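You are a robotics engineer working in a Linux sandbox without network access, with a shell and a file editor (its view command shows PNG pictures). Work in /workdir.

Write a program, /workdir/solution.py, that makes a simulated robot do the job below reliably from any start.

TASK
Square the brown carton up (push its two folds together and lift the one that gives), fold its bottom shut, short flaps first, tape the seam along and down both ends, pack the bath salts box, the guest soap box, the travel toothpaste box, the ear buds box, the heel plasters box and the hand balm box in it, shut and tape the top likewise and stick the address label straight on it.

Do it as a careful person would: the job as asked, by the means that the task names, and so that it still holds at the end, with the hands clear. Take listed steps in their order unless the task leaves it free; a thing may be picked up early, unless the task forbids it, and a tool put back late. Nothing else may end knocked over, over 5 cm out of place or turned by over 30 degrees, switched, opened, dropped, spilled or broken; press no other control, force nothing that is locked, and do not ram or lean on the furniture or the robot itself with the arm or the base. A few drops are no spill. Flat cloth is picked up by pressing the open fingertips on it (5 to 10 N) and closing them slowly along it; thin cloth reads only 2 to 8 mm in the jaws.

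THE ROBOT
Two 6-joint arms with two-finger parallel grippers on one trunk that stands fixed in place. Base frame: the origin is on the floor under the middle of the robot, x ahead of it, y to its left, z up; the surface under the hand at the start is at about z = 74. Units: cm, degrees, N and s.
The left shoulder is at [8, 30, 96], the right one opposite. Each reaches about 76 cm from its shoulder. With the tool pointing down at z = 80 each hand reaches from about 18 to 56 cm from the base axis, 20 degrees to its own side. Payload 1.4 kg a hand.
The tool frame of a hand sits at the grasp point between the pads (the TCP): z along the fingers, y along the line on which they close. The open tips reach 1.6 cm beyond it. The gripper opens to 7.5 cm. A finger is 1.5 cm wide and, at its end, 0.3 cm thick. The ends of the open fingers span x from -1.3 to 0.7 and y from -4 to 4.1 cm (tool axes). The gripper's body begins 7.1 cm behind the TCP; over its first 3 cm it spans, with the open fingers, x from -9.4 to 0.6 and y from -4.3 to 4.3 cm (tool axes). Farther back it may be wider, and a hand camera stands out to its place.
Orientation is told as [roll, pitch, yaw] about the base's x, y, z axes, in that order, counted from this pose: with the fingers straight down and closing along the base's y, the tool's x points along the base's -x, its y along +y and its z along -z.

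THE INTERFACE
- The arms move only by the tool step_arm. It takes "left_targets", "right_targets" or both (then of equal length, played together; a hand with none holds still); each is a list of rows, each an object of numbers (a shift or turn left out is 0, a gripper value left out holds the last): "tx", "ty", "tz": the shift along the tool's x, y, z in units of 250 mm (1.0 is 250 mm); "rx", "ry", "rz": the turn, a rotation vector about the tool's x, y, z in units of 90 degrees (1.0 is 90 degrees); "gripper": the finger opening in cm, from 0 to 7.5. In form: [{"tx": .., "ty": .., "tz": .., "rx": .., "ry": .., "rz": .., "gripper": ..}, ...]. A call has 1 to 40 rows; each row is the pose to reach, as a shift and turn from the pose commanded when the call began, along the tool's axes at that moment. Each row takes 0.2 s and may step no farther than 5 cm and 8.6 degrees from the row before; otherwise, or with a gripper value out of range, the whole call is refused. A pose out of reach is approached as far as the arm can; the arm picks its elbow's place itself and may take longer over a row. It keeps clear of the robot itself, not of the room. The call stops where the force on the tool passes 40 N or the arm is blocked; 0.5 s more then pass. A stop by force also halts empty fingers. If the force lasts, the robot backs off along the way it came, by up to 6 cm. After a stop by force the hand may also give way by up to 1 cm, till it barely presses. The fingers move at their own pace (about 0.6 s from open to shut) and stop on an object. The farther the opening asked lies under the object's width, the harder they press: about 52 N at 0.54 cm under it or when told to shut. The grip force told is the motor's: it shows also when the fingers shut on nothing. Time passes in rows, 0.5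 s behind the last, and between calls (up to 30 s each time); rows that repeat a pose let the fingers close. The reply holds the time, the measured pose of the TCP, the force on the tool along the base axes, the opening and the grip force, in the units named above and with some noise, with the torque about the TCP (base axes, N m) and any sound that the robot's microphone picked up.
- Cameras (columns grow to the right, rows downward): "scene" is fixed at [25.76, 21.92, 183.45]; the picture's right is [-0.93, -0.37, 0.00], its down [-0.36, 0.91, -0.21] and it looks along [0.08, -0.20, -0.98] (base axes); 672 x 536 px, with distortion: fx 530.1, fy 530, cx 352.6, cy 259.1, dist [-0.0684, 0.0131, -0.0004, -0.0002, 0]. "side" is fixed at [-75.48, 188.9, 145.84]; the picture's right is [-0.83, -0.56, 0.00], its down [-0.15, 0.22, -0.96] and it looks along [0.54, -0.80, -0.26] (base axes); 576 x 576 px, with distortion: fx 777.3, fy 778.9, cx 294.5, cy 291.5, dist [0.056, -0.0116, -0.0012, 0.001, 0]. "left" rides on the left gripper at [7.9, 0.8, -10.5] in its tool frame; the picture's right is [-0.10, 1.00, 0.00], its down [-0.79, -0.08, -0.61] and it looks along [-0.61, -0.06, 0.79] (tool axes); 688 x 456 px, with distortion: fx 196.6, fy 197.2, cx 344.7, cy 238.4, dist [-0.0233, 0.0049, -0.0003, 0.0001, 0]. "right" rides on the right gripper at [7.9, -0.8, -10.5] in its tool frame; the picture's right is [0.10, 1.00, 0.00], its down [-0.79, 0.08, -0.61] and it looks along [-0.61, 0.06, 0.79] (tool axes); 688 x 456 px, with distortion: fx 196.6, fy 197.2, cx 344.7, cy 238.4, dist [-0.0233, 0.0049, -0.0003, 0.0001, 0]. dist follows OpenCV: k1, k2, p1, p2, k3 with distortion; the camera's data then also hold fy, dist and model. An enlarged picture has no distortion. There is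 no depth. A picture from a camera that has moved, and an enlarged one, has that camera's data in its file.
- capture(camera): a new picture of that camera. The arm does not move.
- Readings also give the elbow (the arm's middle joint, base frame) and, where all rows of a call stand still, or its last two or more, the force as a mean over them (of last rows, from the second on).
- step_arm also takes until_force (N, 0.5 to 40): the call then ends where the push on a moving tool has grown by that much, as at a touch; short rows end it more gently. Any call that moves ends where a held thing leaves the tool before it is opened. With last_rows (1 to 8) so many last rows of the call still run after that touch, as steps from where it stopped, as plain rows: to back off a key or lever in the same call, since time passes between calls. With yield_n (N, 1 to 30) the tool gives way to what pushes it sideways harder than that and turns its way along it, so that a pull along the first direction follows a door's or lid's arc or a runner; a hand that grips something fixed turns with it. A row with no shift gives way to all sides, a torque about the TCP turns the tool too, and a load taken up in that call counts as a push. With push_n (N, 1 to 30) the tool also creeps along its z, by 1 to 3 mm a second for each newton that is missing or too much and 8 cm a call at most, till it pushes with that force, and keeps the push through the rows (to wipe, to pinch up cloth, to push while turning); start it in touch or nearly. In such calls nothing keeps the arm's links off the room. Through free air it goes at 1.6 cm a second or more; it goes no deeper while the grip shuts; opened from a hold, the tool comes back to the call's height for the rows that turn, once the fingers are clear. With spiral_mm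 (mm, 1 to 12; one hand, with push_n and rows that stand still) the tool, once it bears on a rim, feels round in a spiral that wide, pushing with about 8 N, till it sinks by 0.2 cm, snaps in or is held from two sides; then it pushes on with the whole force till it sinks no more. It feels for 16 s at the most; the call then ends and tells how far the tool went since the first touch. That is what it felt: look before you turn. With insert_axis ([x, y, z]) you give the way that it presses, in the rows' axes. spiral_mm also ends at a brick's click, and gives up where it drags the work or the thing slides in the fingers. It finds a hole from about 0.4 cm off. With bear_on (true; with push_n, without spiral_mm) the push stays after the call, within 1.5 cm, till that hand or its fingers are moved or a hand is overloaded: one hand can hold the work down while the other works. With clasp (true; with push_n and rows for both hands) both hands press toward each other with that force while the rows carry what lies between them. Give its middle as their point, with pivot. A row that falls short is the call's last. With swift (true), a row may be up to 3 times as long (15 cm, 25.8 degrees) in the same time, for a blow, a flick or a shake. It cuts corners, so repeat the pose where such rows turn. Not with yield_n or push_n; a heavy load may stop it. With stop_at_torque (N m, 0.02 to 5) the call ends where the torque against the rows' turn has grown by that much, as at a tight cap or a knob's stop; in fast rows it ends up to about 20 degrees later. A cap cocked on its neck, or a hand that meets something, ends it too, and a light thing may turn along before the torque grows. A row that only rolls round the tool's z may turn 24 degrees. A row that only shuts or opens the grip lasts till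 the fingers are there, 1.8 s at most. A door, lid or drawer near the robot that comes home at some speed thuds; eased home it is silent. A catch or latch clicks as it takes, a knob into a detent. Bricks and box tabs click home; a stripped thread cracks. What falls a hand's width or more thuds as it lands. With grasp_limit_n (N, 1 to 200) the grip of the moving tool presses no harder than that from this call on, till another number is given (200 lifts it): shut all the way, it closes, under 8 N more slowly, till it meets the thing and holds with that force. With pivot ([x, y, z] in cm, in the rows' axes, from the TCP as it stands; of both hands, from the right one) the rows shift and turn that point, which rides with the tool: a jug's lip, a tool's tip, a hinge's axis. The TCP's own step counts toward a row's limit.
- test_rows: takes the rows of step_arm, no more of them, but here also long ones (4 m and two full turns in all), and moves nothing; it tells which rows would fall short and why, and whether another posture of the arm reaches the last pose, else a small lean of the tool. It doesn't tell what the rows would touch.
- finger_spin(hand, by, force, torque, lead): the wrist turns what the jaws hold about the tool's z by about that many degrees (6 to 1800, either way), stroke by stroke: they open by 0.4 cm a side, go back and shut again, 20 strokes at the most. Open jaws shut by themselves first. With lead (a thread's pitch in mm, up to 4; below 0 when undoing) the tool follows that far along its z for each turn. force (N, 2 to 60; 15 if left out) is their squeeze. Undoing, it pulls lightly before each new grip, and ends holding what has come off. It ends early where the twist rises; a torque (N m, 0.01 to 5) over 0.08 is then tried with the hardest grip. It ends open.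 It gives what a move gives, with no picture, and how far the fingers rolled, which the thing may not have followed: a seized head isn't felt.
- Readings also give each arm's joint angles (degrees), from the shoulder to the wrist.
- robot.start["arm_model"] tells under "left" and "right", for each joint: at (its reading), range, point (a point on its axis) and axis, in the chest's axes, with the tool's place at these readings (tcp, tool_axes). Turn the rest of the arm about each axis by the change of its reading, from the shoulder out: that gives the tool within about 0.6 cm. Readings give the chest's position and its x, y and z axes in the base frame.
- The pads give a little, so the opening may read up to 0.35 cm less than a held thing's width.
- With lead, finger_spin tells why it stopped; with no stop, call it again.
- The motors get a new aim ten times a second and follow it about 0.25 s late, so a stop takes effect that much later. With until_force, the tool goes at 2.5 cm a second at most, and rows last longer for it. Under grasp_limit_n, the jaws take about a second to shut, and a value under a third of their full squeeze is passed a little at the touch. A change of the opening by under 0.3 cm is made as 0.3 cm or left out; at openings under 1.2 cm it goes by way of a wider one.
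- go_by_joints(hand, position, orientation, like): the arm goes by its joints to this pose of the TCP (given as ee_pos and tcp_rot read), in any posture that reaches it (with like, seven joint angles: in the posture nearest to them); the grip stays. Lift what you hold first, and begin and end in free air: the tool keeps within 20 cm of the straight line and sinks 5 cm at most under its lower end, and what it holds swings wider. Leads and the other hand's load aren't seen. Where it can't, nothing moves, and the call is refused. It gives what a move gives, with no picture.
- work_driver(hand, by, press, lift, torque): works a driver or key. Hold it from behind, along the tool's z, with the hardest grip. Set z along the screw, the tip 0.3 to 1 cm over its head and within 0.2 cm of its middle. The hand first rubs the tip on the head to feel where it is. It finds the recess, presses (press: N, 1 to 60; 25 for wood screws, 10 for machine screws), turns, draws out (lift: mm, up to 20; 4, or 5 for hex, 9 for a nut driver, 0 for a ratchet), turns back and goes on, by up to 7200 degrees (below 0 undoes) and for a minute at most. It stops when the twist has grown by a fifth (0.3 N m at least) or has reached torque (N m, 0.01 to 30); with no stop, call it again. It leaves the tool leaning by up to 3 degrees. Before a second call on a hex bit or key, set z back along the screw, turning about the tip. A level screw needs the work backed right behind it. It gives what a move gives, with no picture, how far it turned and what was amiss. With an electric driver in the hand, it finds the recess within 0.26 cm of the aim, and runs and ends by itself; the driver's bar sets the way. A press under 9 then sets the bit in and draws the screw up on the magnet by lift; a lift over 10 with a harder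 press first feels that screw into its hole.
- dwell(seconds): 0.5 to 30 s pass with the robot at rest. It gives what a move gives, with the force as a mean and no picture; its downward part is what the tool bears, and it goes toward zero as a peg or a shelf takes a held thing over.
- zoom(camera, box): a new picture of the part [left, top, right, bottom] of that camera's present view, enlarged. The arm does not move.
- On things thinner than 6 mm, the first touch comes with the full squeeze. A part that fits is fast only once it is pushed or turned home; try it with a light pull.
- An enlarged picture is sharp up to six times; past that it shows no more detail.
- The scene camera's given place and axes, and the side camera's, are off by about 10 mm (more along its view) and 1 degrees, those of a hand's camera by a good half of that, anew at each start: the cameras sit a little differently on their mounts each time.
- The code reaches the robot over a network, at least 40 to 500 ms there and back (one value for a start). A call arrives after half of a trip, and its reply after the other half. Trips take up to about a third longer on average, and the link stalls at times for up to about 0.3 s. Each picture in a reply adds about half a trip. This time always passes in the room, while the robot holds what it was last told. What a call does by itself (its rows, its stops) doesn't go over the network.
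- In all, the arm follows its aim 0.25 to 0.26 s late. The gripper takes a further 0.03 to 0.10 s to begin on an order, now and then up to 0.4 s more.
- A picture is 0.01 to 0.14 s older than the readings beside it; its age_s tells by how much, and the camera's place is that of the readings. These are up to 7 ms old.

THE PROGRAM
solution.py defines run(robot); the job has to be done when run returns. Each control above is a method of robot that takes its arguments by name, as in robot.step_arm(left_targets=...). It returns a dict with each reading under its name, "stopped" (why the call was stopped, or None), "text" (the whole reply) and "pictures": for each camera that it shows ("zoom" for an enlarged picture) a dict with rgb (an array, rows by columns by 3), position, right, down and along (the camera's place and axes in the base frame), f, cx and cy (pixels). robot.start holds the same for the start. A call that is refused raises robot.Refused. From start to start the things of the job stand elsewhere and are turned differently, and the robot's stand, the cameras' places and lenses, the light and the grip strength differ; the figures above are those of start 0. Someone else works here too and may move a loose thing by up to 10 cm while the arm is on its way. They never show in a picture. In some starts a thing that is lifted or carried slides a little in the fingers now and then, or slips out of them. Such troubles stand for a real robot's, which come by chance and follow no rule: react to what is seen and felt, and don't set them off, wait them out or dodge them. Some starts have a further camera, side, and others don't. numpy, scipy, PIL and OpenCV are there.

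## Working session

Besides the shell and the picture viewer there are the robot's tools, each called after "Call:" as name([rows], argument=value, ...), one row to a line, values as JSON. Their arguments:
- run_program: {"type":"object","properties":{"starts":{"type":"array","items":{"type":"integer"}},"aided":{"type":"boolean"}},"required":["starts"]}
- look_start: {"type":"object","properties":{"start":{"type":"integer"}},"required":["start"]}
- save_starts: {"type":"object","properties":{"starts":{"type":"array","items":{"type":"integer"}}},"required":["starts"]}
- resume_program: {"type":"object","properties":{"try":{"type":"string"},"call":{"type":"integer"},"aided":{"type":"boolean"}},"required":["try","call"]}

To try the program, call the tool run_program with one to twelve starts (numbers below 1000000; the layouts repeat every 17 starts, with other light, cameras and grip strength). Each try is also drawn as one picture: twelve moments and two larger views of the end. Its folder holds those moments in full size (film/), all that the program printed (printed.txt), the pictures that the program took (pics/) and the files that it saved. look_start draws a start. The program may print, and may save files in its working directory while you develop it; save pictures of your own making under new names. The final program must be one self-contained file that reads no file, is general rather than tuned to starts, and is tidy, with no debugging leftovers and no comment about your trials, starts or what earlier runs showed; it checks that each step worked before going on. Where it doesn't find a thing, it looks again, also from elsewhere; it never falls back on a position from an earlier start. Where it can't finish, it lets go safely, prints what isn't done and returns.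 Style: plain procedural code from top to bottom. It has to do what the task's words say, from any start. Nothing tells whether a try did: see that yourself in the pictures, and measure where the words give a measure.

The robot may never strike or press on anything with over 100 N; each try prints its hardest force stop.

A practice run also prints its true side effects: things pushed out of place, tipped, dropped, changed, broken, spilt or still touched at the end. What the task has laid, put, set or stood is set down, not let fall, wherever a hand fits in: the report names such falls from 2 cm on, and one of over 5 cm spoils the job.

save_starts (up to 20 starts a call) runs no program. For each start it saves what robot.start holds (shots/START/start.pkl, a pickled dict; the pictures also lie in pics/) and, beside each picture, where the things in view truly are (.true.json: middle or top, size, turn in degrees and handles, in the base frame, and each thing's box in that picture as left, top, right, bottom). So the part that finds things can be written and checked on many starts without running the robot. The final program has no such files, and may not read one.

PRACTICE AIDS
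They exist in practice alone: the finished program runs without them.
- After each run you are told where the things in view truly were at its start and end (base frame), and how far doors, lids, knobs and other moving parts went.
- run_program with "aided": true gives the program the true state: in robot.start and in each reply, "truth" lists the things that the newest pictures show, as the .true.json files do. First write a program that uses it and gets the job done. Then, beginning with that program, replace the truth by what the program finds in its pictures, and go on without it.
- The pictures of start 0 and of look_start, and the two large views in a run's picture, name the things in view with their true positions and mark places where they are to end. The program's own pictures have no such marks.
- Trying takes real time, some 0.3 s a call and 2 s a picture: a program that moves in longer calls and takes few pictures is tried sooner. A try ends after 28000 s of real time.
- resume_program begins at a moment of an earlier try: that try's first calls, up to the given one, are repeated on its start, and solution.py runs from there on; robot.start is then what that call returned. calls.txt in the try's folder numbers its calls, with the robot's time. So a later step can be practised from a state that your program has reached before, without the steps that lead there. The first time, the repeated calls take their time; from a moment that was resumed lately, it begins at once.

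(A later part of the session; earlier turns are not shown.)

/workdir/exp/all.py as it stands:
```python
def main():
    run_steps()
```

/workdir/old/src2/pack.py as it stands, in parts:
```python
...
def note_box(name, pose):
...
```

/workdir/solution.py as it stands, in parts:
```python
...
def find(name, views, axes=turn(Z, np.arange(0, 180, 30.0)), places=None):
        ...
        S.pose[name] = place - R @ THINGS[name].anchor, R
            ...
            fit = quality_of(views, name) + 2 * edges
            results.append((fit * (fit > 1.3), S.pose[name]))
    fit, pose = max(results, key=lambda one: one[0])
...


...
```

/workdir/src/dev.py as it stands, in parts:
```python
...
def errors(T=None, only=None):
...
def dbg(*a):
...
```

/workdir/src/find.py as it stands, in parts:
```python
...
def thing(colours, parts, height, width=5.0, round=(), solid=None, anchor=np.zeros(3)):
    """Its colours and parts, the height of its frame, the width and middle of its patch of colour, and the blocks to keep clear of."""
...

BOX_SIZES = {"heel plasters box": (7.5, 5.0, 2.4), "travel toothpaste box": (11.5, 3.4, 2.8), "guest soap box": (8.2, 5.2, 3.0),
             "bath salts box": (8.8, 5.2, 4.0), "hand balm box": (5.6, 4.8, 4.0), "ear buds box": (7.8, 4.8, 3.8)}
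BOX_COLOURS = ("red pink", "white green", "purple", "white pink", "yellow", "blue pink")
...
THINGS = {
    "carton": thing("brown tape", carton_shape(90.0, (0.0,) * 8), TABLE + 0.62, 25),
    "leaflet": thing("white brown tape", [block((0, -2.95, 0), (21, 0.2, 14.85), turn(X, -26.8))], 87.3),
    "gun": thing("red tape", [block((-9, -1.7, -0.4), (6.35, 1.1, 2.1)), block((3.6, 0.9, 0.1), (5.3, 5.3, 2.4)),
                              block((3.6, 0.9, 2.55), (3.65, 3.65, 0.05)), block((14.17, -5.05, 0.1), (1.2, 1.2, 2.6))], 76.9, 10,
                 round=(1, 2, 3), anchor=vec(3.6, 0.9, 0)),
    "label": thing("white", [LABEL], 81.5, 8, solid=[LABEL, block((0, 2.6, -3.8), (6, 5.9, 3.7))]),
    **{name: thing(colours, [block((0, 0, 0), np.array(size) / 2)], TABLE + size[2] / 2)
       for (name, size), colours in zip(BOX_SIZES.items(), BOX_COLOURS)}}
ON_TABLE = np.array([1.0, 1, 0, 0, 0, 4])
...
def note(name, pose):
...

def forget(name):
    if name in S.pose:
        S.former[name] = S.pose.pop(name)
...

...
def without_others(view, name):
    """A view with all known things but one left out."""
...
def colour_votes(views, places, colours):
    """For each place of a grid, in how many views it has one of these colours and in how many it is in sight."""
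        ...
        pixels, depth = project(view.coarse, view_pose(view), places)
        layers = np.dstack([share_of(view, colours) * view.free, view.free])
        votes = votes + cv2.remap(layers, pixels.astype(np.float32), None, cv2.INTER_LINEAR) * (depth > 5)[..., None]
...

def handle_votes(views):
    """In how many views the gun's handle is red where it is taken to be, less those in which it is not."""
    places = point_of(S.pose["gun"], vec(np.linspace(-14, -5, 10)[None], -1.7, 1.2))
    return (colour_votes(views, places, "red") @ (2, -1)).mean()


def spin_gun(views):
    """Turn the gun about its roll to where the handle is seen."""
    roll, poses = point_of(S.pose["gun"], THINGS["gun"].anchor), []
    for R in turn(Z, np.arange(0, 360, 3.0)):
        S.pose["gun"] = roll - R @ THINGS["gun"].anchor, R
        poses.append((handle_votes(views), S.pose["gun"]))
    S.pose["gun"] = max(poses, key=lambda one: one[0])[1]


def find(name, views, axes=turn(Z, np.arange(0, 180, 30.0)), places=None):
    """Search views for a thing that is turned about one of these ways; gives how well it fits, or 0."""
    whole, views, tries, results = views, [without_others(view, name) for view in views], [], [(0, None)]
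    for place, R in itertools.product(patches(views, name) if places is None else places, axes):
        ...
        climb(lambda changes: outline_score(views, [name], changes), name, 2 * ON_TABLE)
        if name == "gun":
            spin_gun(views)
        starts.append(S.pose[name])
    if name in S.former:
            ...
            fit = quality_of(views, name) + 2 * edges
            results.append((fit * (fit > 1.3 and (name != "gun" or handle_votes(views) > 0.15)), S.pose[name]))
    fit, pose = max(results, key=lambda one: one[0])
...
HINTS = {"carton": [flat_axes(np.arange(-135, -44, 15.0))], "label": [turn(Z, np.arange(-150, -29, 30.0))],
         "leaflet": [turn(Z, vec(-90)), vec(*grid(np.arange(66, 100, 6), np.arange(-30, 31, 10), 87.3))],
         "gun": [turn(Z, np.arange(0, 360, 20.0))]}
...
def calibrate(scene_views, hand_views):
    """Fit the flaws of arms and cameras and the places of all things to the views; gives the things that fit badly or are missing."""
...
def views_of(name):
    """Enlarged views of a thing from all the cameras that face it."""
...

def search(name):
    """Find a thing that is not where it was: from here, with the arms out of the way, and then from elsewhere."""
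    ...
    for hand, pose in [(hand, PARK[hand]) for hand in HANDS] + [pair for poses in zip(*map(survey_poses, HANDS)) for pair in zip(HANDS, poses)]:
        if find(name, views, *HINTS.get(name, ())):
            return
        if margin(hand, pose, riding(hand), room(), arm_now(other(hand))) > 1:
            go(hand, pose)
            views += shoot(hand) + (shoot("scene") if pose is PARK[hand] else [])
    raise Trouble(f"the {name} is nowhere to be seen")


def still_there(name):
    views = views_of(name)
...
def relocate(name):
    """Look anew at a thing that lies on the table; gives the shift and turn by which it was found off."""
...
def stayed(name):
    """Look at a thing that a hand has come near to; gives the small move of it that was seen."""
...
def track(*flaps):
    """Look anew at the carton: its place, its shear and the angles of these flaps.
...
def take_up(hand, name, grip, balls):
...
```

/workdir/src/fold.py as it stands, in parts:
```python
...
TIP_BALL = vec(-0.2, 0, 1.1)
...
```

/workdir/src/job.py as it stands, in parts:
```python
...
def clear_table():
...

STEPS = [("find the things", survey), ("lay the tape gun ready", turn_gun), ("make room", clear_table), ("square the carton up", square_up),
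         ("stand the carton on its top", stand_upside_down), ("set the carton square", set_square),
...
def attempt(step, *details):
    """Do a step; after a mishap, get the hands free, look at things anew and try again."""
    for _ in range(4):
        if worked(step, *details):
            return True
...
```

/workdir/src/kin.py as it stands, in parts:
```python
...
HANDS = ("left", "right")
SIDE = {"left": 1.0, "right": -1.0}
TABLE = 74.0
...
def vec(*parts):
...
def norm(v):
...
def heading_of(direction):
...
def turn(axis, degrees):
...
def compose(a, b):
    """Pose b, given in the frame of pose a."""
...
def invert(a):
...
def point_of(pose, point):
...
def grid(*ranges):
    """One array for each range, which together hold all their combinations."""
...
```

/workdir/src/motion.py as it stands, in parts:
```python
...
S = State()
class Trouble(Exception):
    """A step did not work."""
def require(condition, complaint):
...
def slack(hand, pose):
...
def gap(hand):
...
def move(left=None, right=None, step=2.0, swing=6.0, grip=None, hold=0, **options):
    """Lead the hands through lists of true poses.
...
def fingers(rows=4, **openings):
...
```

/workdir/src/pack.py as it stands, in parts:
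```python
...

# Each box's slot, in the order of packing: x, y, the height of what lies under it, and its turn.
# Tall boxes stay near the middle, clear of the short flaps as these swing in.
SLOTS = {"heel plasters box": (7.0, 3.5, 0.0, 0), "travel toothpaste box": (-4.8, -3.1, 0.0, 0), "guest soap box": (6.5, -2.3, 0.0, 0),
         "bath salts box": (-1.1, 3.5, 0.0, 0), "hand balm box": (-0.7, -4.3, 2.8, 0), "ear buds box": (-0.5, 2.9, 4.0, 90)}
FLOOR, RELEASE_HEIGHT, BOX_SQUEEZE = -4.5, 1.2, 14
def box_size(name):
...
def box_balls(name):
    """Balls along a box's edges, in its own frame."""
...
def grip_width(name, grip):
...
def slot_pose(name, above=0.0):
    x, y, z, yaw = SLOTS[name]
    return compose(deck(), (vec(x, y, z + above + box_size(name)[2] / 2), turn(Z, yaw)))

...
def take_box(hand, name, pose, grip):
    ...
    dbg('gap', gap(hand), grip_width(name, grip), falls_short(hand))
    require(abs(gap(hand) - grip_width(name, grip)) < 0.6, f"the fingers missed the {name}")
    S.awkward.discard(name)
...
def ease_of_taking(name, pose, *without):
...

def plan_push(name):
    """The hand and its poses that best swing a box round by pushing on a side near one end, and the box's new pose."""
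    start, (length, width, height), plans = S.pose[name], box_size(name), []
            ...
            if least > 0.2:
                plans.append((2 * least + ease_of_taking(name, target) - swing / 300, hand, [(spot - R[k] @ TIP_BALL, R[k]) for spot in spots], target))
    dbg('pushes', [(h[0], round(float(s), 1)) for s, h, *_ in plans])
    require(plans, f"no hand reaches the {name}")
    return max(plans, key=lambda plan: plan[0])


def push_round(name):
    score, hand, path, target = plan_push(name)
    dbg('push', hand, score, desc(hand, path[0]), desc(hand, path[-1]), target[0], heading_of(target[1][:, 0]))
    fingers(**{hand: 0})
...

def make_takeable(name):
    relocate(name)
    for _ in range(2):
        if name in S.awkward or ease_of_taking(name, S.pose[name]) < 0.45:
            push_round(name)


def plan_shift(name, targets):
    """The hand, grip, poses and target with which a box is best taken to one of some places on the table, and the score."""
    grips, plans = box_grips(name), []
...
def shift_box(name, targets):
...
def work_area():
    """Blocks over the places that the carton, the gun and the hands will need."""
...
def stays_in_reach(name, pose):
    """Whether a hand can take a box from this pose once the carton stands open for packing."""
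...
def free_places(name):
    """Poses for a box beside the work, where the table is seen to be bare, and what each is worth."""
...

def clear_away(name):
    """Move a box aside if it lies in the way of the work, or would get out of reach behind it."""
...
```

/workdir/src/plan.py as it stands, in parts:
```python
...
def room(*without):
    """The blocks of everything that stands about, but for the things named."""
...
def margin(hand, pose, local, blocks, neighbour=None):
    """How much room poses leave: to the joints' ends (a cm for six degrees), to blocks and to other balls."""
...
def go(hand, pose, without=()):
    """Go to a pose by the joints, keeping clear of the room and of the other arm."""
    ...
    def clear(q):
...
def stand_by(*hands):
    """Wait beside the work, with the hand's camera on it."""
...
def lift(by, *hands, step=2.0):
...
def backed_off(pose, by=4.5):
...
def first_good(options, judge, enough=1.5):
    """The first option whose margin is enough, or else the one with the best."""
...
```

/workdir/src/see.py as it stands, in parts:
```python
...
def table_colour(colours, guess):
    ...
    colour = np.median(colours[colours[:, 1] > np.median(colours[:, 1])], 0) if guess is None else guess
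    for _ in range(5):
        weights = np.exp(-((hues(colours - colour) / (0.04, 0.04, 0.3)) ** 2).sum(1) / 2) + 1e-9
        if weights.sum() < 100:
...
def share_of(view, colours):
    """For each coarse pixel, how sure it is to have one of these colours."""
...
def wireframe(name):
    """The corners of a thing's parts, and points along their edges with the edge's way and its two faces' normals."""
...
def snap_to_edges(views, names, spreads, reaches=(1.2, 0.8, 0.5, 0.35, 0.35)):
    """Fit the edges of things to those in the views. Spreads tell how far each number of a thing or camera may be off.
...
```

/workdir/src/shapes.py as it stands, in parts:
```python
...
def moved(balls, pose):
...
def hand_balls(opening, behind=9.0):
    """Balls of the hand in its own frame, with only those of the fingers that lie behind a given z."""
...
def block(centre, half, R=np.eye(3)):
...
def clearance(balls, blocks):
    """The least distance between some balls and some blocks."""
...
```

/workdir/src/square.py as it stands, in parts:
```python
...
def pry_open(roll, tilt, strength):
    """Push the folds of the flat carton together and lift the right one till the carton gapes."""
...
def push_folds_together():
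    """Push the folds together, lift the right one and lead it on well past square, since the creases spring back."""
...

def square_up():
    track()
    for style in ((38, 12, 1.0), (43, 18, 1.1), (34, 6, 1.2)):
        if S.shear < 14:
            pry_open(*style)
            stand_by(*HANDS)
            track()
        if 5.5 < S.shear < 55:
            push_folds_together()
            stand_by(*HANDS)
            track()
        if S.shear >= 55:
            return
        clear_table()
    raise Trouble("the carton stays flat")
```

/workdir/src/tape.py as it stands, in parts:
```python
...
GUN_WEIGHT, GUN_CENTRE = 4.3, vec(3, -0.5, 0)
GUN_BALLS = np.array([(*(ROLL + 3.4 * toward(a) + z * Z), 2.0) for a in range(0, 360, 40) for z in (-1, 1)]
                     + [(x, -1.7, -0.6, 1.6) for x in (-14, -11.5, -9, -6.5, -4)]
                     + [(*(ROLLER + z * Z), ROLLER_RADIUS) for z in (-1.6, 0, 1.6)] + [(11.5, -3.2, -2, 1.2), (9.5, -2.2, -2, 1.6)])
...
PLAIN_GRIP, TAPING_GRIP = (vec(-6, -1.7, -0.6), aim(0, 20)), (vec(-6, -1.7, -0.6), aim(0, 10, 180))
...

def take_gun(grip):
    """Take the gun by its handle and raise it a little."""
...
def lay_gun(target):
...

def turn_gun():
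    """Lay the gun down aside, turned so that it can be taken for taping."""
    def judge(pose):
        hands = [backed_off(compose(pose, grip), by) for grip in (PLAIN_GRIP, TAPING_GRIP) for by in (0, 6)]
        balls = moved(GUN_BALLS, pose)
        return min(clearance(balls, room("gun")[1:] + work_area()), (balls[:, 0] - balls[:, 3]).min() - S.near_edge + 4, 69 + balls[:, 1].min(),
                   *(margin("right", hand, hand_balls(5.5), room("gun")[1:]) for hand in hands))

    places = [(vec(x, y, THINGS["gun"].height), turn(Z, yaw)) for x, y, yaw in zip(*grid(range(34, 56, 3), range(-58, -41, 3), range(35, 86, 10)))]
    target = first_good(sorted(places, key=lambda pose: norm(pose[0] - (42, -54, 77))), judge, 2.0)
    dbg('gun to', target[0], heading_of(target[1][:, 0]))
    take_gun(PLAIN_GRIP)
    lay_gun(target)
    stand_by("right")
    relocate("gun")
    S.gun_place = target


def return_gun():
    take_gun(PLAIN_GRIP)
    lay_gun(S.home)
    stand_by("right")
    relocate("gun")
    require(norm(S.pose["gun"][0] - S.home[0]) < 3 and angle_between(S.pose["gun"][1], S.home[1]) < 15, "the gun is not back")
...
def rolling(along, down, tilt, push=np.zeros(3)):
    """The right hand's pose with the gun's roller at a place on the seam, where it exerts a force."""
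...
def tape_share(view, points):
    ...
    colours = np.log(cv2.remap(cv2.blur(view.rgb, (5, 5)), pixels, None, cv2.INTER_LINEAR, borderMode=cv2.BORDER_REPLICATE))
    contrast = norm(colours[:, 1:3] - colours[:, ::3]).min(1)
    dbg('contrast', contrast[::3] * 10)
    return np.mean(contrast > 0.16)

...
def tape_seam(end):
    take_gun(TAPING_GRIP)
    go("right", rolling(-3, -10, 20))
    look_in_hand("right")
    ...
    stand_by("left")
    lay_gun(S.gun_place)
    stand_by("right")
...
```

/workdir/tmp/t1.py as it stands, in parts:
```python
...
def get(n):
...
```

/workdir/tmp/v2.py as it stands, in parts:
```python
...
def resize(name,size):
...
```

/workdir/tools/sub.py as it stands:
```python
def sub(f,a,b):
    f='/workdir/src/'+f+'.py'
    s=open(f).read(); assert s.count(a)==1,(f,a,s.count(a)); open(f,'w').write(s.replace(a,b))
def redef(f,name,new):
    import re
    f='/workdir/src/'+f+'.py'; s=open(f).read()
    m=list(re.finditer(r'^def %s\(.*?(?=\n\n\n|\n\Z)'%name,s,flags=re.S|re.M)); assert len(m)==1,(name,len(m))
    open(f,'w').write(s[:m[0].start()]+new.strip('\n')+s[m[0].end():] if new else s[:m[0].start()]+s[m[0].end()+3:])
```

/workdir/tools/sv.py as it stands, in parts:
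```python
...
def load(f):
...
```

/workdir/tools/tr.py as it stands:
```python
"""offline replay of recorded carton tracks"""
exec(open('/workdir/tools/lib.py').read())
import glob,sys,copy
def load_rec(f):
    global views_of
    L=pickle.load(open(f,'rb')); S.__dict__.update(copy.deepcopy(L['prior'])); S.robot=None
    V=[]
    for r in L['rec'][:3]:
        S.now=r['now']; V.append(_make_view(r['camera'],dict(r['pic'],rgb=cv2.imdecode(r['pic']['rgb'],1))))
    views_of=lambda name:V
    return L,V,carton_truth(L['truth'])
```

```bash
cd /workdir; export OMP_NUM_THREADS=1 OPENBLAS_NUM_THREADS=1; cat > tmp/e.py <<'E'
exec(open('/workdir/tools/sub.py').read())
sub('find','''BOX_SIZES = {"heel''','''def box_thing(size, colours):
    return thing(colours, [block((0, 0, 0), np.array(size) / 2)], TABLE + size[2] / 2)


BOX_SIZES = {"heel''')
sub('find','''    **{name: thing(colours, [block((0, 0, 0), np.array(size) / 2)], TABLE + size[2] / 2)
       for (name, size), colours in zip(BOX_SIZES.items(), BOX_COLOURS)}}''','''    **{name: box_thing(size, colours) for (name, size), colours in zip(BOX_SIZES.items(), BOX_COLOURS)}}''')
redef('find','still_there','''def note_box(name, size, pose):
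    BOX_SIZES[name], THINGS[name] = size, box_thing(size, THINGS[name].colours)
    wireframe.cache_clear()
    note(name, (pose[0] * (1, 1, 0) + THINGS[name].height * Z, pose[1]))


def fits_on_some_face(name, views):
    """Try a box on each of its faces, as it may have tumbled."""
    size, pose = BOX_SIZES[name], S.pose[name]
    fits = [(0.72, size, pose)]
    for k, yaw in itertools.product(range(3), (0, 90)):
        note_box(name, (*sorted(np.delete(size, k), reverse=True), size[k]), (pose[0], pose[1] @ turn(Z, yaw)))
        fit = snap_to_edges(views, [name], {name: 2 * ON_TABLE}, (1.5, 1.2, 0.8, 0.5, 0.35, 0.35))[name]
        fits.append((fit + 0.1 * (k == 2), BOX_SIZES[name], S.pose[name]))
    fit, *best = max(fits, key=lambda one: one[0])
    note_box(name, *best)
    dbg('faces', name, np.array([f[0] for f in fits[1:]]) * 10, np.array(BOX_SIZES[name]))
    return fit > 0.72


def still_there(name):
    views = views_of(name)
    fit = snap_to_edges(views, [name], {name: ON_TABLE})[name]
    if name in BOX_SIZES and fit < 0.68 and fits_on_some_face(name, views):
        return True
    return fit > 0.55 and (name != "gun" or handle_votes(views) > -0.2)
''')
sub('pack','''x, y, the height of what lies under it, and its turn.''','''x, y, the box that lies under it, and its turn.''')
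sub('pack','''(7.0, 3.5, 0.0, 0), "travel toothpaste box": (-4.8, -3.1, 0.0, 0), "guest soap box": (6.5, -2.3, 0.0, 0),
         "bath salts box": (-1.1, 3.5, 0.0, 0), "hand balm box": (-0.7, -4.3, 2.8, 0), "ear buds box": (-0.5, 2.9, 4.0, 90)}''','''(7.0, 3.5, None, 0), "travel toothpaste box": (-4.8, -3.1, None, 0),
         "guest soap box": (6.5, -2.3, None, 0), "bath salts box": (-1.1, 3.5, None, 0),
         "hand balm box": (-0.7, -4.3, "travel toothpaste box", 0), "ear buds box": (-0.5, 2.9, "bath salts box", 90)}''')
sub('pack','''    x, y, z, yaw = SLOTS[name]
''','''    x, y, under, yaw = SLOTS[name]
    z = box_size(under)[2] if under else 0.0
''')
sub('pack','''    require(abs(gap(hand) - grip_width(name, grip)) < 0.6, f"the fingers missed the {name}")''','''    require(-0.9 < gap(hand) - grip_width(name, grip) < 1.2, f"the fingers missed the {name}")''')
redef('pack','make_takeable','''def make_takeable(name):
    relocate(name)
    for _ in range(3):
        ease = -9.0 if name in S.awkward else ease_of_taking(name, S.pose[name])
        plans = [plan for plan in plan_pushes(name) if plan[1] > ease + 0.3] if ease < 0.45 else []
        if not plans:
            return
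        push_round(name, *max(plans, key=lambda plan: plan[0])[2:])
''')
s=open('src/pack.py').read()
s=s.replace('''def plan_push(name):
    """The hand and its poses that best swing a box round by pushing on a side near one end, and the box's new pose."""''','''def plan_pushes(name):
    """Ways to swing a box round by pushing on a side near one end: their worth, the ease of taking it then, hand, path and its new pose."""''')
s=s.replace('''                plans.append((2 * least + ease_of_taking(name, target) - swing / 300, hand, [(spot - R[k] @ TIP_BALL, R[k]) for spot in spots], target))
    dbg('pushes', [(h[0], round(float(s), 1)) for s, h, *_ in plans])
    require(plans, f"no hand reaches the {name}")
    return max(plans, key=lambda plan: plan[0])
''','''                ease = ease_of_taking(name, target)
                plans.append((2 * least + ease - swing / 300, ease, hand, [(spot - R[k] @ TIP_BALL, R[k]) for spot in spots], target))
    dbg('pushes', [(h[0], round(float(s), 1)) for s, _, h, *_ in plans])
    return plans
''')
s=s.replace('''def push_round(name):
    score, hand, path, target = plan_push(name)
    dbg('push', hand, score, desc''','''def push_round(name, hand, path, target):
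    dbg('push', hand, desc''')
open('src/pack.py','w').write(s)
redef('pack','clear_away','''def move_aside(name):
    make_takeable(name)
    places = free_places(name)
    sides = [[place for place in places if place[0][0][1] * side > 0][:6] for side in SIDE.values()]
    shift_box(name, [place for place in sides[0] + sides[1] if stays_in_reach(name, place[0])])


def in_the_way(name):
    """Whether a box lies in the way of the work, or would get out of reach behind it."""
    return clearance(moved(box_balls(name), S.pose[name]), work_area()) < 0 or not stays_in_reach(name, S.pose[name])
''')
sub('job','''            clear_away(name)''','''            if in_the_way(name):
                move_aside(name)''')
sub('job','''("make room", clear_table), ''','''("make room", clear_table), ''')
sub('job','for _ in range(4):\n        if worked','for _ in range(5):\n        if worked')
redef('square','square_up','''def square_up():
    track()
    for style in ((38, 12, 1.0), (43, 18, 1.1), (34, 6, 1.2)):
        if S.shear < 55:
            clear_table()
        if S.shear < 14:
            pry_open(*style)
            stand_by(*HANDS)
            track()
        if 5.5 < S.shear < 55:
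            clear_table()
            push_folds_together()
            stand_by(*HANDS)
            track()
    require(S.shear >= 55, "the carton stays flat")
''')
# the gun
redef('tape','take_gun','''def at_gun(pose, grip):
    """How much room the right hand has to take the gun with a grip."""
    return min(margin("right", backed_off(compose(pose, grip), by), hand_balls(5.5), room("gun")[1:]) for by in (0, 6))


def take_gun(grip):
    """Take the gun by its handle and raise it a little."""
    for name in [name for name in SLOTS if name in S.pose and name not in S.packed]:
        if clearance(moved(hand_balls(5.5), compose(S.pose["gun"], grip)), S.blocks[name]) < 0.2:
            move_aside(name)
    fingers(right=5.5)
    go("right", backed_off(compose(S.pose["gun"], grip), 6))
    stayed("gun")
    pose = compose(S.pose["gun"], grip)
    move(right=[backed_off(pose, 3), pose], step=1.0, hold=1)
    fingers(5, right=0)
    require(abs(gap("right") - 2.2) < 0.5, "the fingers missed the gun's handle")
    take_up("right", "gun", grip, GUN_BALLS)
    S.load["right"] = GUN_WEIGHT, point_of(invert(grip), GUN_CENTRE)
    lift(2.5 * Z, "right", step=1.0)
''')
redef('tape','turn_gun','''def turn_gun():
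    """Lay the gun down aside, turned so that it can be taken either way round."""
    def judge(pose):
        balls = moved(GUN_BALLS, pose)
        return min(clearance(balls, room("gun")[1:] + work_area()), (balls[:, 0] - balls[:, 3]).min() - S.near_edge + 4, 69 + balls[:, 1].min(),
                   at_gun(pose, PLAIN_GRIP), at_gun(pose, TAPING_GRIP))

    relocate("gun")
    take_gun(max((PLAIN_GRIP, TAPING_GRIP), key=lambda grip: min(slack("right", compose(S.pose["gun"], grip)), 10)))
    places = [(vec(x, y, THINGS["gun"].height), turn(Z, yaw)) for x, y, yaw in zip(*grid(range(34, 56, 3), range(-58, -41, 3), range(35, 86, 10)))]
    target = first_good(sorted(places, key=lambda pose: norm(pose[0] - (42, -54, 77))), judge, 2.0)
    dbg('gun to', target[0], heading_of(target[1][:, 0]))
    lay_gun(target)
    stand_by("right")
    relocate("gun")


def fetch_gun(grip):
    relocate("gun")
    if at_gun(S.pose["gun"], grip) < 0.3:
        turn_gun()
    take_gun(grip)
''')
sub('tape','''def return_gun():
    take_gun(PLAIN_GRIP)''','''def return_gun():
    fetch_gun(PLAIN_GRIP)''')
sub('tape','''    take_gun(TAPING_GRIP)
    go("right", rolling(-3, -10, 20))''','''    fetch_gun(TAPING_GRIP)
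    go("right", rolling(-3, -10, 20))''')
sub('tape','lay_gun(S.gun_place)','lay_gun(S.former["gun"])')
sub('tape','''    contrast = norm(colours[:, 1:3] - colours[:, ::3]).min(1)
    dbg('contrast', contrast[::3] * 10)
    return np.mean(contrast > 0.16)''','''    steps = colours[:, 1:3] - colours[:, ::3]
    contrast, redder = norm(steps).min(1), (steps @ (1, -1, 0)).min(1)
    dbg('contrast', contrast[::3] * 10, 'redder', redder[::3] * 10)
    return np.mean((contrast > 0.16) | (redder > 0.03))''')
E
python3 tmp/e.py; grep -n "gun_place\|clear_away" src/*.py tools/*.py; cat src/label.py; cat tools/sv.py | sed -n 38,80p
```

```text
# ---------------------------------------------------------------- the address label

LABEL_PINCH, LABEL_OFF_SEAM = -4.0, 3.8
LABEL_BALLS = np.array([(x, y, -0.3 * (y + 4), 1.5) for x in (-2.5, 2.5) for y in (-1.5, 1.5, 4.5)])


def label_place():
    """The label's pose on the shut carton: beside the seam and along it."""
    along = -seam_direction()
    return S.pose["carton"][0] + (HIGH + WALL / 2) * Z + LABEL_OFF_SEAM * np.cross(Z, along), axes_of(np.cross(along, Z), along, Z)


def take_label():
    """Pinch the end of the label that stands out of the feeder, and draw it off."""
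    relocate("label")
    slant, lean, roll = grid(range(-40, 41, 5), (66, 72, 78), (90, -90))
    R = aim(90 + slant, lean, roll)
    grips, pose = (LABEL_PINCH * Y - R @ TIP, R), S.pose["label"]
    stages = [pose, shifted(pose, -11 * pose[1][:, 1] + Z), shifted(label_place(), 1.3 * Z)]
    margins = np.minimum.reduce([slack("left", compose(stage, grips)) / 6 for stage in stages]
                                + [margin("left", compose(stage, grips), hand_balls(3.0, -1.0), room("label")) for stage in stages[:2]])
    k = np.argmax(np.minimum(margins, 1.5) - abs(slant) / 60 + lean / 60)
    grip = pick(grips, k)
    dbg('label', margins[k], slant[k], lean[k], roll[k])
    fingers(left=3.0)
    go("left", shifted(compose(pose, grip), -5 * pose[1][:, 1]))
    stayed("label")
    pose = S.pose["label"]
    move([compose(pose, grip)], step=0.8, hold=1)
    settle(left=compose(pose, grip))
    fingers(6, left=0)
    S.blocks["feeder"] = S.blocks["label"][1:]
    take_up("left", "label", grip, LABEL_BALLS)
    move([compose(shifted(pose, -back * pose[1][:, 1] + up * Z), grip) for back, up in ((3, 0.3), (11, 1), (13, 8))], step=0.6)


def stick_label():
    """Lay the label's free end on the carton, press it on, let go of the other end and wipe it all down."""
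    target = label_place()
    pose = compose(shifted(target, 1.3 * Z), S.grip["left"])
    go("left", shifted(pose, 6 * Z))
    settle(left=shifted(pose, 6 * Z))
    lift(-6 * Z, "left", step=0.6)
    wipe = [target[1] @ vec(x, y - 2.5, 0) for x, y in ((0, 4.8), (2.4, 4.8), (2.4, -4.8), (0, -4.8), (0, 4.8), (-2.4, 4.8), (-2.4, -4.8))]
    press, least = best_touch("right", point_of(target, vec(0, 2.5, 0.5)), Z, body_balls("left", pose, hand_balls(2)), wipe)
    dbg('press', least, desc('right', press))
    fingers(right=0)
    go("right", shifted(press, 4 * Z))
    move(right=[press, with_tip(press, -12 * Z)], step=0.6, hold=2)
    let_go("left", target, 1.6)
    del S.blocks["label"]
    move([shifted(pose, -4 * target[1][:, 1]), shifted(pose, -6 * target[1][:, 1] + 7 * Z)], step=0.8)
    spots = [shifted(press, by) for by in wipe]
    holding = press_down([roller_spot(9.5, ROLLER_RADIUS - 0.5) + side * target[1][:, 0] for side in (0, 4, -4)], spots, 20)
    move(right=[with_tip(spot, -6 * Z) for spot in [press] + spots] + [spots[-1], shifted(spots[-1], 4 * Z)], step=0.8)
    ease_off(holding)
    stand_by("right")


def check_label():
    track()
    note("label", label_place())
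    fit = snap_to_edges(views_of("label"), ["label"], {"label": 2 * ON_TABLE})["label"]
    del S.blocks["label"]
    dbg('label fit', 100 * fit, angle_between(S.pose["label"][1], label_place()[1]), S.pose['label'][0] - label_place()[0])
    require(fit > 0.5 and angle_between(S.pose["label"][1], label_place()[1]) < 10, "the label does not lie straight on the carton")
        if n=='carton': R=flat_axes(t['yaw']); note(n,(p-R@wall_frame('front',S.shear)[0],R))
        else: note(n,(vec(p[0],p[1],THINGS[n].height),turn(Z,t['yaw'])))
FINGER_ENDS=vec(0.65,(0,0),1.6)
def find_finger_ends(hand, views):
    """The pixels at the ends of the open fingers, which stay dark in all of a hand's views."""
    bright, ends = np.max([view.rgb[..., 1] for view in views], 0).astype(np.float32), []
    for place in project(views[0].lens, S.mount[hand], FINGER_ENDS)[0]:
        patch = cv2.resize(cv2.getRectSubPix(bright, (41, 41), tuple(place)), None, fx=5, fy=5, interpolation=cv2.INTER_CUBIC)
        rows, columns = np.nonzero(patch < np.percentile(patch, (3, 50)).mean())
        ends.append(place + (vec(columns[rows < rows.min() + 10].mean(), rows.min()) - 102) / 5)
    return np.array(ends)


COL={'table':(150,150,120),'floor':(160,110,100),'dark':(30,30,30),'white':(255,255,255),'brown':(150,90,20),'tape':(255,130,0),'red':(255,0,0),'pink':(255,130,180),'purple':(150,0,200),'blue':(0,60,255),'yellow':(255,255,0),'green':(0,200,0)}
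def cmap(v,s=3.7):
    im=(v.colours@np.array([COL[e[0]] for e in PALETTE],np.float32)); im[~v.free]=im[~v.free]*0.3+(0,90,90)
    return cv2.resize(im.astype(np.uint8),None,fx=s,fy=s,interpolation=cv2.INTER_NEAREST)
import json
def read_pic(f):
    p=json.load(open(f[:-4]+'.json')); p['rgb']=np.array(Image.open(f).convert('RGB')); return p
def set_now(h,pose,g=0):
    S.now[h+'_ee_pos']=pose[0]; S.now[h+'_tcp_rot']=Rotation.from_matrix(pose[1]@TOOL_DOWN).as_euler('xyz',degrees=True); S.now[h+'_finger_gap']=g
def start_truth(n):
    T={}
    for k in (n%17,n%17+17):
        for f in glob.glob(f'shots/{k}/pics/*.true.json'): T.update({t['name']:t for t in json.load(open(f))['things']})
    return T
def load_run(d):
    n=int(d.rstrip('/').split('start')[1]); r=Fake(); r.start=pickle.load(open(f'shots/{n}/start.pkl','rb')); begin(r); begin_seeing(); S.now=dict(S.now); sc,H=[],[]
    for f in sorted(glob.glob(d+'/pics/*.png')):
        k,cam=os.path.basename(f)[:-4].split('_')
        if k=='000' or len(H)==16: continue
        p=read_pic(f)
        for h in HANDS: set_now(h,compose(told_pose(p),invert(S.mount[h])) if h==cam else PARK[h])
        (sc if cam=='scene' else H).append(make_view(cam,p))
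    return sc,H,start_truth(n)
def load_ck(f):
    n,d=pickle.load(open(f,'rb')); S.__dict__.update(d); return n
```

```bash
cd /workdir; export OMP_NUM_THREADS=1 OPENBLAS_NUM_THREADS=1; cat > tools/surv.py <<'E'
exec(open('/workdir/tmp/t1.py').read().split("if __name__")[0])
print=say
for n in map(int,sys.argv[1].split(',')):
    sc,H,T=get(n); S.pose.clear(); S.blocks.clear(); S.former.clear(); S.flaw={k:v*0 for k,v in S.flaw.items()}; S.shear=2.0; S.flaps={}
    for v in sc+H: v.placed=[None]
    bad=calibrate(sc,H); e=errors(T)
    print(n,bad,[x for x in e.split('|') if 'gun' in x or 'MISS' in x or max(abs(float(y))/k for y,k in zip(x[6:].split(',') if x[:3]!='gun' else '000',(.6,.6,4)))>1])
E
(python3 tools/surv.py 0,1,2,3,4,5,6,7,8 > tmp/o1.txt 2>&1 & python3 tools/surv.py 9,10,11,12,13,14,15,16 > tmp/o2.txt 2>&1; wait); cat tmp/o1.txt tmp/o2.txt; python3 build.py exp/all.py runs/104_start14/ck_18.pkl
```

```text
 ca95 le90 gu75 la93 he81 tr87 gu94 ba88 ha93 ea89
0 [] ['gun 0.2,-0.1,0']
 ca91 le83 gu74 la96 he91 tr77 gu88 ba85 ha86 ea86
1 [] []
 ca93 le88 gu81 la96 he91 tr77 gu91 ba82 ha90 ea83
2 [] []
 ca93 le90 gu75 la91 he95 tr80 gu81 ba90 ha90 ea91
3 [] []
 ca95 le88 la86 he93 tr92 gu87 ba88 ha94 ea87
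4 ['gun'] ['gun MISSING']
 ca91 le92 gu81 la96 he85 tr78 gu93 ba91 ha89 ea87
5 [] ['gun 0.2,0.2,-1']
 ca92 le88 gu83 la96 he87 tr91 gu93 ba88 ha87 ea88
6 [] []
 ca95 le89 gu75 la93 he88 tr76 gu83 ba82 ha88 ea85
7 [] ['gun 0.1,0.3,-0']
 ca92 le82 gu83 la93 he91 tr92 gu93 ba89 ha90 ea81
8 [] []
 ca93 le88 gu74 la95 he94 tr88 gu84 ba88 ha87 ea85
9 [] []
 ca90 le75 gu70 la85 he82 tr74 gu85 ba70 ha75 ea83
10 [] ['gun 0.2,-0.1,-1', 'leafl 0.8,0.1,0']
 ca94 le85 gu74 la93 he89 tr88 gu93 ba91 ha92 ea87
11 [] []
 ca91 le85 la91 he88 tr88 gu85 ba85 ha86 ea86
12 ['gun'] ['gun MISSING']
 ca96 le89 la92 he87 tr79 gu88 ba87 ha59 ea90
13 ['gun'] ['hand  -0.2,0.0,-81']
 ca90 le76 gu80 la94 he84 tr58 gu84 ba82 ha91 ea88
14 [] ['gun 0.1,-0.1,-1']
 ca87 le80 la94 he85 tr81 gu88 ha83 ea84
15 ['gun', 'bath salts box'] ['bath  MISSING', 'gun MISSING']
 ca95 le82 la88 he86 tr91 gu89 ba86 ha92 ea89
16 ['gun'] ['gun MISSING']
resume runs/104_start14 call 1117
```

```bash
cd /workdir; export OMP_NUM_THREADS=1 OPENBLAS_NUM_THREADS=1; cat > tmp/e.py <<'E'
exec(open('/workdir/tools/sub.py').read())
sub('find','''        if name == "gun":
            spin_gun(views)
''','')
sub('find','''(fit > 1.3 and (name != "gun" or handle_votes(views) > 0.15))''','(fit > 1.3)')
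redef('find','spin_gun','')
redef('find','handle_votes','')
sub('find','''def search(name):''','''def handle_votes(views):
    """In how many views the gun's handle is red where it is taken to be, less those in which it is not."""
    places = point_of(S.pose["gun"], vec(np.linspace(-14, -5, 10)[None], -1.7, 1.2))
    return (colour_votes(views, places, "red") @ (2, -1)).mean()


def handle_found(views):
    """The round roll fits any turn of the gun, so turn the gun about it to where the handle is seen."""
    roll, tries = point_of(S.pose["gun"], THINGS["gun"].anchor), []
    for R in turn(Z, np.arange(0, 360, 3.0)):
        S.pose["gun"] = roll - R @ THINGS["gun"].anchor, R
        tries.append((handle_votes([without_others(view, "gun") for view in views]), S.pose["gun"]))
    votes, S.pose["gun"] = max(tries, key=lambda one: one[0])
    snap_to_edges(views, ["gun"], {"gun": 2 * ON_TABLE})
    return votes > 0.3


def search(name):''')
sub('find','''        tries.append((handle_votes([without_others(view, "gun") for view in views]), S.pose["gun"]))''','''        tries.append((handle_votes(alone), S.pose["gun"]))''')
sub('find','''    roll, tries = point_of(S.pose["gun"], THINGS["gun"].anchor), []''','''    roll, alone, tries = point_of(S.pose["gun"], THINGS["gun"].anchor), [without_others(view, "gun") for view in views], []''')
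sub('find','''        if find(name, views, *HINTS.get(name, ())):
            return
''','''        if find(name, views, *HINTS.get(name, ())) and (name != "gun" or handle_found(views)):
            return
''')
sub('find','''    raise Trouble(f"the {name} is nowhere to be seen")''','''    forget(name)
    raise Trouble(f"the {name} is nowhere to be seen")''')
sub('find','''        layers = np.dstack([share_of(view, colours) * view.free, view.free])''','''        layers = np.dstack([share_of(view, colours) * view.free, view.free])''')
E
python3 tmp/e.py; cat > tmp/v1.py <<'E'
exec(open('/workdir/tools/tr.py').read().split("if __name__")[0])
print=say
L,V,T=load_rec('runs/104_start8/rec_0371_relocate.pkl')
print(handle_votes(V),still_there('gun'),handle_votes([without_others(v,'gun') for v in V]))
forget('gun'); t0=time.time(); print(find('gun',V,*HINTS['gun']),handle_found(V),time.time()-t0); print(errors(L['truth'],['gun']),handle_votes(V))
E
python3 tmp/v1.py; python3 build.py exp/all.py runs/104_start14/ck_18.pkl
```

```text
0.8773826013648431 True -0.25937499901175237
2.075758805398534 True 0.2727987766265869
gun -0.1,-0.1,-0 1.6300708293914794
resume runs/104_start14 call 1117
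```

```bash
cd /workdir; export OMP_NUM_THREADS=1 OPENBLAS_NUM_THREADS=1; cat > tmp/e.py <<'E'
exec(open('/workdir/tools/sub.py').read())
sub('find','''(name != "gun" or handle_votes(views) > -0.2)''','''(name != "gun" or handle_votes([without_others(view, name) for view in views]) > -0.2)''')
E
python3 tmp/e.py; python3 tools/dry.py 5,14 2>&1 | grep -v "^ \|^[0-9]" | cut -c1-150 | tr '\n' ';' | cut -c1-1800; python3 build.py exp/all.py runs/104_start14/ck_18.pkl
```

```text
=== layout 5;DONE lay the tape gun ready cpu 0 sim 30;DONE make room cpu 12 sim 134;DONE square the carton up cpu 3 sim 112;DONE stand the carton on its top cpu 2 sim 35;DONE set the carton square cpu 1 sim 33;DONE fold the short bottom flaps cpu 5 sim 128;DONE fold the long bottom flaps cpu 1 sim 119;DONE tape the bottom cpu 2 sim 206;DONE turn the carton over cpu 4 sim 145;DONE pack the heel plasters box cpu 3 sim 65;DONE pack the travel toothpaste box cpu 3 sim 72;DONE pack the guest soap box cpu 3 sim 61;DONE pack the bath salts box cpu 4 sim 72;DONE pack the hand balm box cpu 5 sim 81;DONE pack the ear buds box cpu 1 sim 33;DONE fold the short top flaps cpu 5 sim 136;DONE fold the long top flaps cpu 1 sim 117;DONE tape the top cpu 2 sim 205;DONE stick the label on cpu 8 sim 99;DONE put the tape gun back cpu 0 sim 34;=== layout 14;DONE lay the tape gun ready cpu 0 sim 29;DONE make room cpu 14 sim 169;DONE square the carton up cpu 3 sim 111;DONE stand the carton on its top cpu 2 sim 35;DONE set the carton square cpu 1 sim 33;DONE fold the short bottom flaps cpu 5 sim 127;DONE fold the long bottom flaps cpu 1 sim 118;DONE tape the bottom cpu 2 sim 202;DONE turn the carton over cpu 4 sim 146;DONE pack the heel plasters box cpu 3 sim 62;DONE pack the travel toothpaste box cpu 3 sim 72;DONE pack the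 guest soap box cpu 4 sim 63;DONE pack the bath salts box cpu 4 sim 73;DONE pack the hand balm box cpu 2 sim 33;DONE pack the ear buds box cpu 1 sim 32;DONE fold the short top flaps cpu 5 sim 136;DONE fold the long top flaps cpu 1 sim 117;DONE tape the top cpu 2 sim 198;DONE stick the label on cpu 5 sim 108;DONE put the tape gun back cpu 0 sim 32;
resume runs/104_start14 call 1117
```

Call:
resume_program(try="runs/104_start14", call=1117, aided=true)

```text
start 14: the program ran to its end; ended at 2800 s after 114 calls; force stops 0; side effects: none; picture: runs/105_start14/film.png
truly, at the start (base frame, cm): brown carton middle [47.3, 5.4, 74.2], turned -97.0 degrees; bath salts box middle [37.7, 39.7, 76.0], turned -99.0 degrees; brown carton inside top [42.8, 5.9, 81.8], turned -97.0 degrees; guest soap box middle [46.0, 24.3, 75.5], turned -84.0 degrees; travel toothpaste box middle [71.0, 6.9, 75.4], turned -80.0 degrees; ear buds box middle [68.3, -11.0, 75.9], turned -83.0 degrees; heel plasters box middle [52.8, 37.1, 75.2], turned -124.0 degrees; hand balm box middle [39.4, -26.5, 76.0], turned -43.0 degrees; address label middle [71.3, 28.5, 81.5], turned -103.0 degrees; brown carton back bottom flap middle [36.6, -8.4, 75.1], turned to 0.0 degrees (shut 90.0, open 0.0); brown carton right bottom flap middle [36.6, -11.9, 74.4], turned to -0.0 degrees (shut 90.0, open 0.0); brown carton back wall middle [45.5, -9.5, 75.1], turned to 178.0 degrees (shut 90.0, open 0.0); brown carton left bottom flap middle [39.3, 9.9, 74.8], turned to 0.0 degrees (shut 90.0, open 0.0); brown carton front bottom flap middle [38.4, 6.5, 74.2], turned to 0.0 degrees (shut 90.0, open 0.0); brown carton left wall middle [47.7, 8.9, 74.8], turned to 2.0 degrees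 (shut 90.0, open 0.0); brown carton back top flap middle [54.3, -10.5, 75.1], turned to 0.0 degrees (shut 90.0, open 0.0)
truly, at the end (base frame, cm): brown carton middle [52.2, -1.2, 79.2], turned -28.0 degrees; bath salts box middle [48.8, -4.7, 76.6], turned -32.0 degrees; brown carton inside top [48.6, -8.0, 74.8], turned -28.0 degrees; guest soap box middle [53.9, -12.6, 76.2], turned 147.0 degrees; travel toothpaste box middle [43.2, -8.6, 76.2], turned 155.0 degrees; ear buds box middle [49.7, -5.7, 80.4], turned -118.0 degrees; heel plasters box middle [57.0, -7.2, 75.9], turned 154.0 degrees; hand balm box middle [46.2, -12.2, 79.2], turned -28.0 degrees; address label middle [50.3, -4.8, 84.5], turned -118.0 degrees; brown carton back wall middle [45.3, -14.9, 79.2], turned to 91.8 degrees (shut 90.0, open 0.0); brown carton back top flap middle [47.1, -11.6, 84.3], turned to 90.3 degrees (shut 90.0, open 0.0); red tape gun middle [51.5, -46.6, 76.9], turned -3.0 degrees; brown carton right top flap middle [55.2, -11.7, 83.9], turned to 90.0 degrees (shut 90.0, open 0.0); brown carton left top flap middle [42.3, -4.5, 83.9], turned to 90.0 degrees (shut 90.0, open 0.0); brown carton back bottom flap middle [47.1, -11.6, 74.2], turned to 90.0 degrees (shut 90.0, open 0.0); brown carton front top flap middle [50.4, -4.6, 84.3], turned to 90.3 degrees (shut 90.0, open 0.0)
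truly, parts that move: brown carton back bottom flap turns from 90 (shut) to 0 (open) degrees: 0 at the start, -12.1 to 90.4 on the way, 90 at the end; brown carton right bottom flap turns from 90 (shut) to 0 (open) degrees: -0 at the start, -0.1 to 151.2 on the way, 89.7 at the end; brown carton back wall turns from 90 (shut) to 0 (open) degrees: 178 at the start, 47.5 to 178 on the way, 91.8 at the end; brown carton left bottom flap turns from 90 (shut) to 0 (open) degrees: 0 at the start, 0 to 152.3 on the way, 89.7 at the end; brown carton front bottom flap turns from 90 (shut) to 0 (open) degrees: 0 at the start, -1.3 to 90.4 on the way, 90 at the end; brown carton left wall turns from 90 (shut) to 0 (open) degrees: 2 at the start, 2 to 132.5 on the way, 88.2 at the end; brown carton back top flap turns from 90 (shut) to 0 (open) degrees: 0 at the start, -4.4 to 90.3 on the way, 90.3 at the end; brown carton left top flap turns from 90 (shut) to 0 (open) degrees: 0 at the start, 0 to 131.1 on the way, 90 at the end
ALL DONE
```

```bash
cd /workdir; cut -c1-220 runs/105_start14/log.txt | grep -v "heard: rip" | tail -42
```

```text
1119 SEEN gun -0.1,-0.1,-2 moved 0.1
1123 SEEN gun -0.0,-0.4,0 moved 0.3
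1130 in hand fit 67.6
1130 INHAND gun prior [-0.1 -0.3  0.4] seen [-0.1 -0.4  0.3] turned 2.4
1132 TRACK true [48.7 -8.1 79.2] hd -28 up [ 0. -0.  1.] th 88 bt=53 ft=32 lt=88 rt=88 | prior (0.1,-0.2,-0.0) hd 0.0 sh 0 lt-9 | seen (0.0,-0.2,-0.0) hd 0.1 sh 0 lt-9 0.82
1138 press roller [-11.7   0.2  -6.3] b=8 C [52.2, -1.2, 79.2] -28.0
  [call 1139 heard: snap, rip]
1141 landed roller [-10.   -0.4   0.2] b=10 C [52.2, -1.2, 79.2] -28.0
1142 on top roller [-7.8  0.   0. ] b=11 C [52.2, -1.2, 79.2] -28.0
1143 half roller [-0.   0.   0.1] b=11 C [52.2, -1.2, 79.2] -28.0
1148 hold 3.7
1152 wall roller [12.6 -0.1 -2.4] b=58 C [52.2, -1.2, 79.2] -28.0
1153 down roller [12.3  0.  -6.1] b=56 C [52.2, -1.2, 79.2] -28.0
  [call 1154 heard: snap]
1154 cut roller [12.7 -0.3 -6.1] b=27 C [52.2, -1.2, 79.2] -28.0
1168 TRACK true [48.7 -8.1 79.2] hd -28 up [-0. -0.  1.] th 88 bb=90 bt=90 ft=90 lt=90 rt=90 | prior (0.0,-0.2,-0.0) hd 0.1 sh 0  | seen (-0.1,-0.2,-0.0) hd 0.2 sh 0  0.73
1169 contrast [7.3 6.9 6.4 5.9 5.1] redder [2.1 2.1 2.  2.  1.8]
1173 contrast [8.1 8.2 7.9] redder [2.2 2.1 2.2]
1179 contrast [1.3 1.2 1.2] redder [1.  1.1 1.1]
DONE tape the top cpu 4 == checkpoint 19 at call 1179 t=2657.7
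1181 SEEN label -0.1,-0.1,0 moved 0.2
1181 label 1.9 0.0 78.0 -90.0
1185 SEEN label -0.0,-0.2,0 moved 0.1
1192 press 2.1 (hd 0 lean 12 q [58.  5. 87.])
1197 first_good 2 2.0
1197 press 2.0 (hd -42 lean 60 q [-33. -13.  42.])
1209 TRACK true [48.8 -8.1 79.2] hd -28 up [ 0. -0.  1.] th 88 bb=90 bt=90 ft=90 lt=90 rt=90 | prior (-0.1,-0.2,-0.0) hd 0.2 sh 0  | seen (0.0,-0.3,-0.0) hd 0.4 sh -0  0.76
1212 label fit 68.8 0.3 [-0.1 -0.2  0. ]
DONE stick the label on cpu 8 == checkpoint 20 at call 1212 t=2763.6
1214 SEEN gun -0.0,-0.2,-1 moved 0.2
1219 SEEN gun 0.1,-0.2,1 moved 0.1
1230 SEEN gun 0.0,-0.3,-1 moved 0.3
DONE put the tape gun back cpu 1 == checkpoint 21 at call 1230 t=2799.1
== checkpoint end at call 1231 t=2799.1
```

View /workdir/runs/105_start14/s_9999.png

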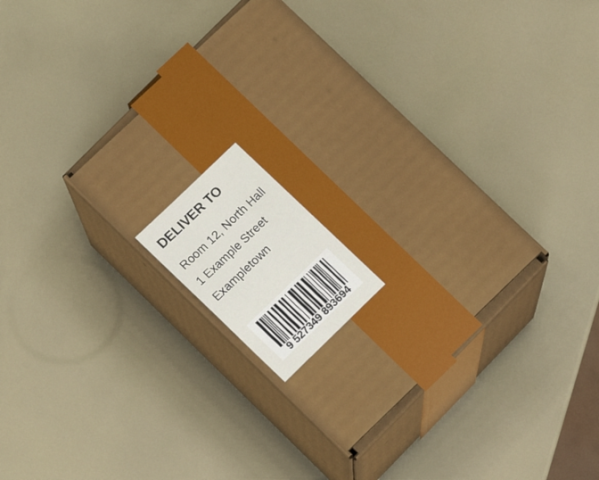

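```bash
cd /workdir; grep -h "heard" runs/104_start1/log.txt runs/104_start14/log.txt runs/099_start3/log.txt | tr -d '\n' | sed 's/  \[call//g; s/heard: //g' | cut -c1-900; echo; grep -B1 -A1 "snap, rip" runs/104_start1/log.txt | head -8 | cut -c1-150; ls runs/105_start14/film runs/105_start14/*.png; python3 - <<'E'
from PIL import Image
import glob
fs=sorted(glob.glob('/workdir/runs/105_start14/film/*.png'))
ims=[Image.open(fs[-1]).convert('RGB')]+[Image.open(f).convert('RGB') for f in sorted(glob.glob('/workdir/runs/105_start14/s_*end*.png'))]
ims=[i.resize((int(i.width*420/i.height),420)) for i in ims]
W=sum(i.width for i in ims); o=Image.new('RGB',(W,420)); x=0
for i in ims: o.paste(i,(x,0)); x+=i.width
o.save('/workdir/tmp/a.png')
E
```

```text
 377 rip] 380 rip] 381 rip, rip] 386 rip, rip, rip] 391 rip, rip] 392 snap] 448 rip] 451 rip] 452 rip, rip] 457 rip, rip, rip, rip] 462 rip, rip] 463 snap] 519 rip] 522 rip] 523 rip, rip] 528 rip, rip, rip, rip, rip] 533 rip, rip] 534 snap] 590 rip] 592 rip] 593 rip] 594 rip, rip] 599 rip, rip, rip, rip, rip] 604 rip, rip] 605 snap] 608 rip] 609 rip] 611 rip] 613 rip, rip, rip] 618 rip, rip, rip, rip] 623 rip, rip] 624 snap] 680 rip] 683 rip] 684 rip, rip, rip] 689 rip, rip, rip, rip] 694 rip, rip] 695 snap] 1138 rip, snap, rip] 1139 snap, rip] 1141 rip] 1142 rip] 1143 rip, rip] 1148 rip, rip, rip, rip] 1153 rip, rip] 1154 snap] 1207 rip] 1208 snap, rip] 1211 rip] 1212 rip, rip] 1217 rip, rip, rip, rip] 1222 rip, rip] 1223 snap] 1276 rip] 1277 rip] 1280 rip] 1281 rip, rip] 1286 rip, rip, rip, rip, rip] 1291 rip, rip] 1292 snap, rip, snap, rip, snap, rip, snap, rip] 1345 rip] 1346 snap, r

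runs/105_start14/film.png
runs/105_start14/s_1172_endleft.png
runs/105_start14/s_1177_endright.png
runs/105_start14/s_9999.png

runs/105_start14/film:
00_0s.png
01_62s.png
02_130s.png
03_270s.png
04_430s.png
05_669s.png
06_919s.png
07_1142s.png
08_1414s.png
09_1935s.png
10_2387s.png
11_2800s.png
```

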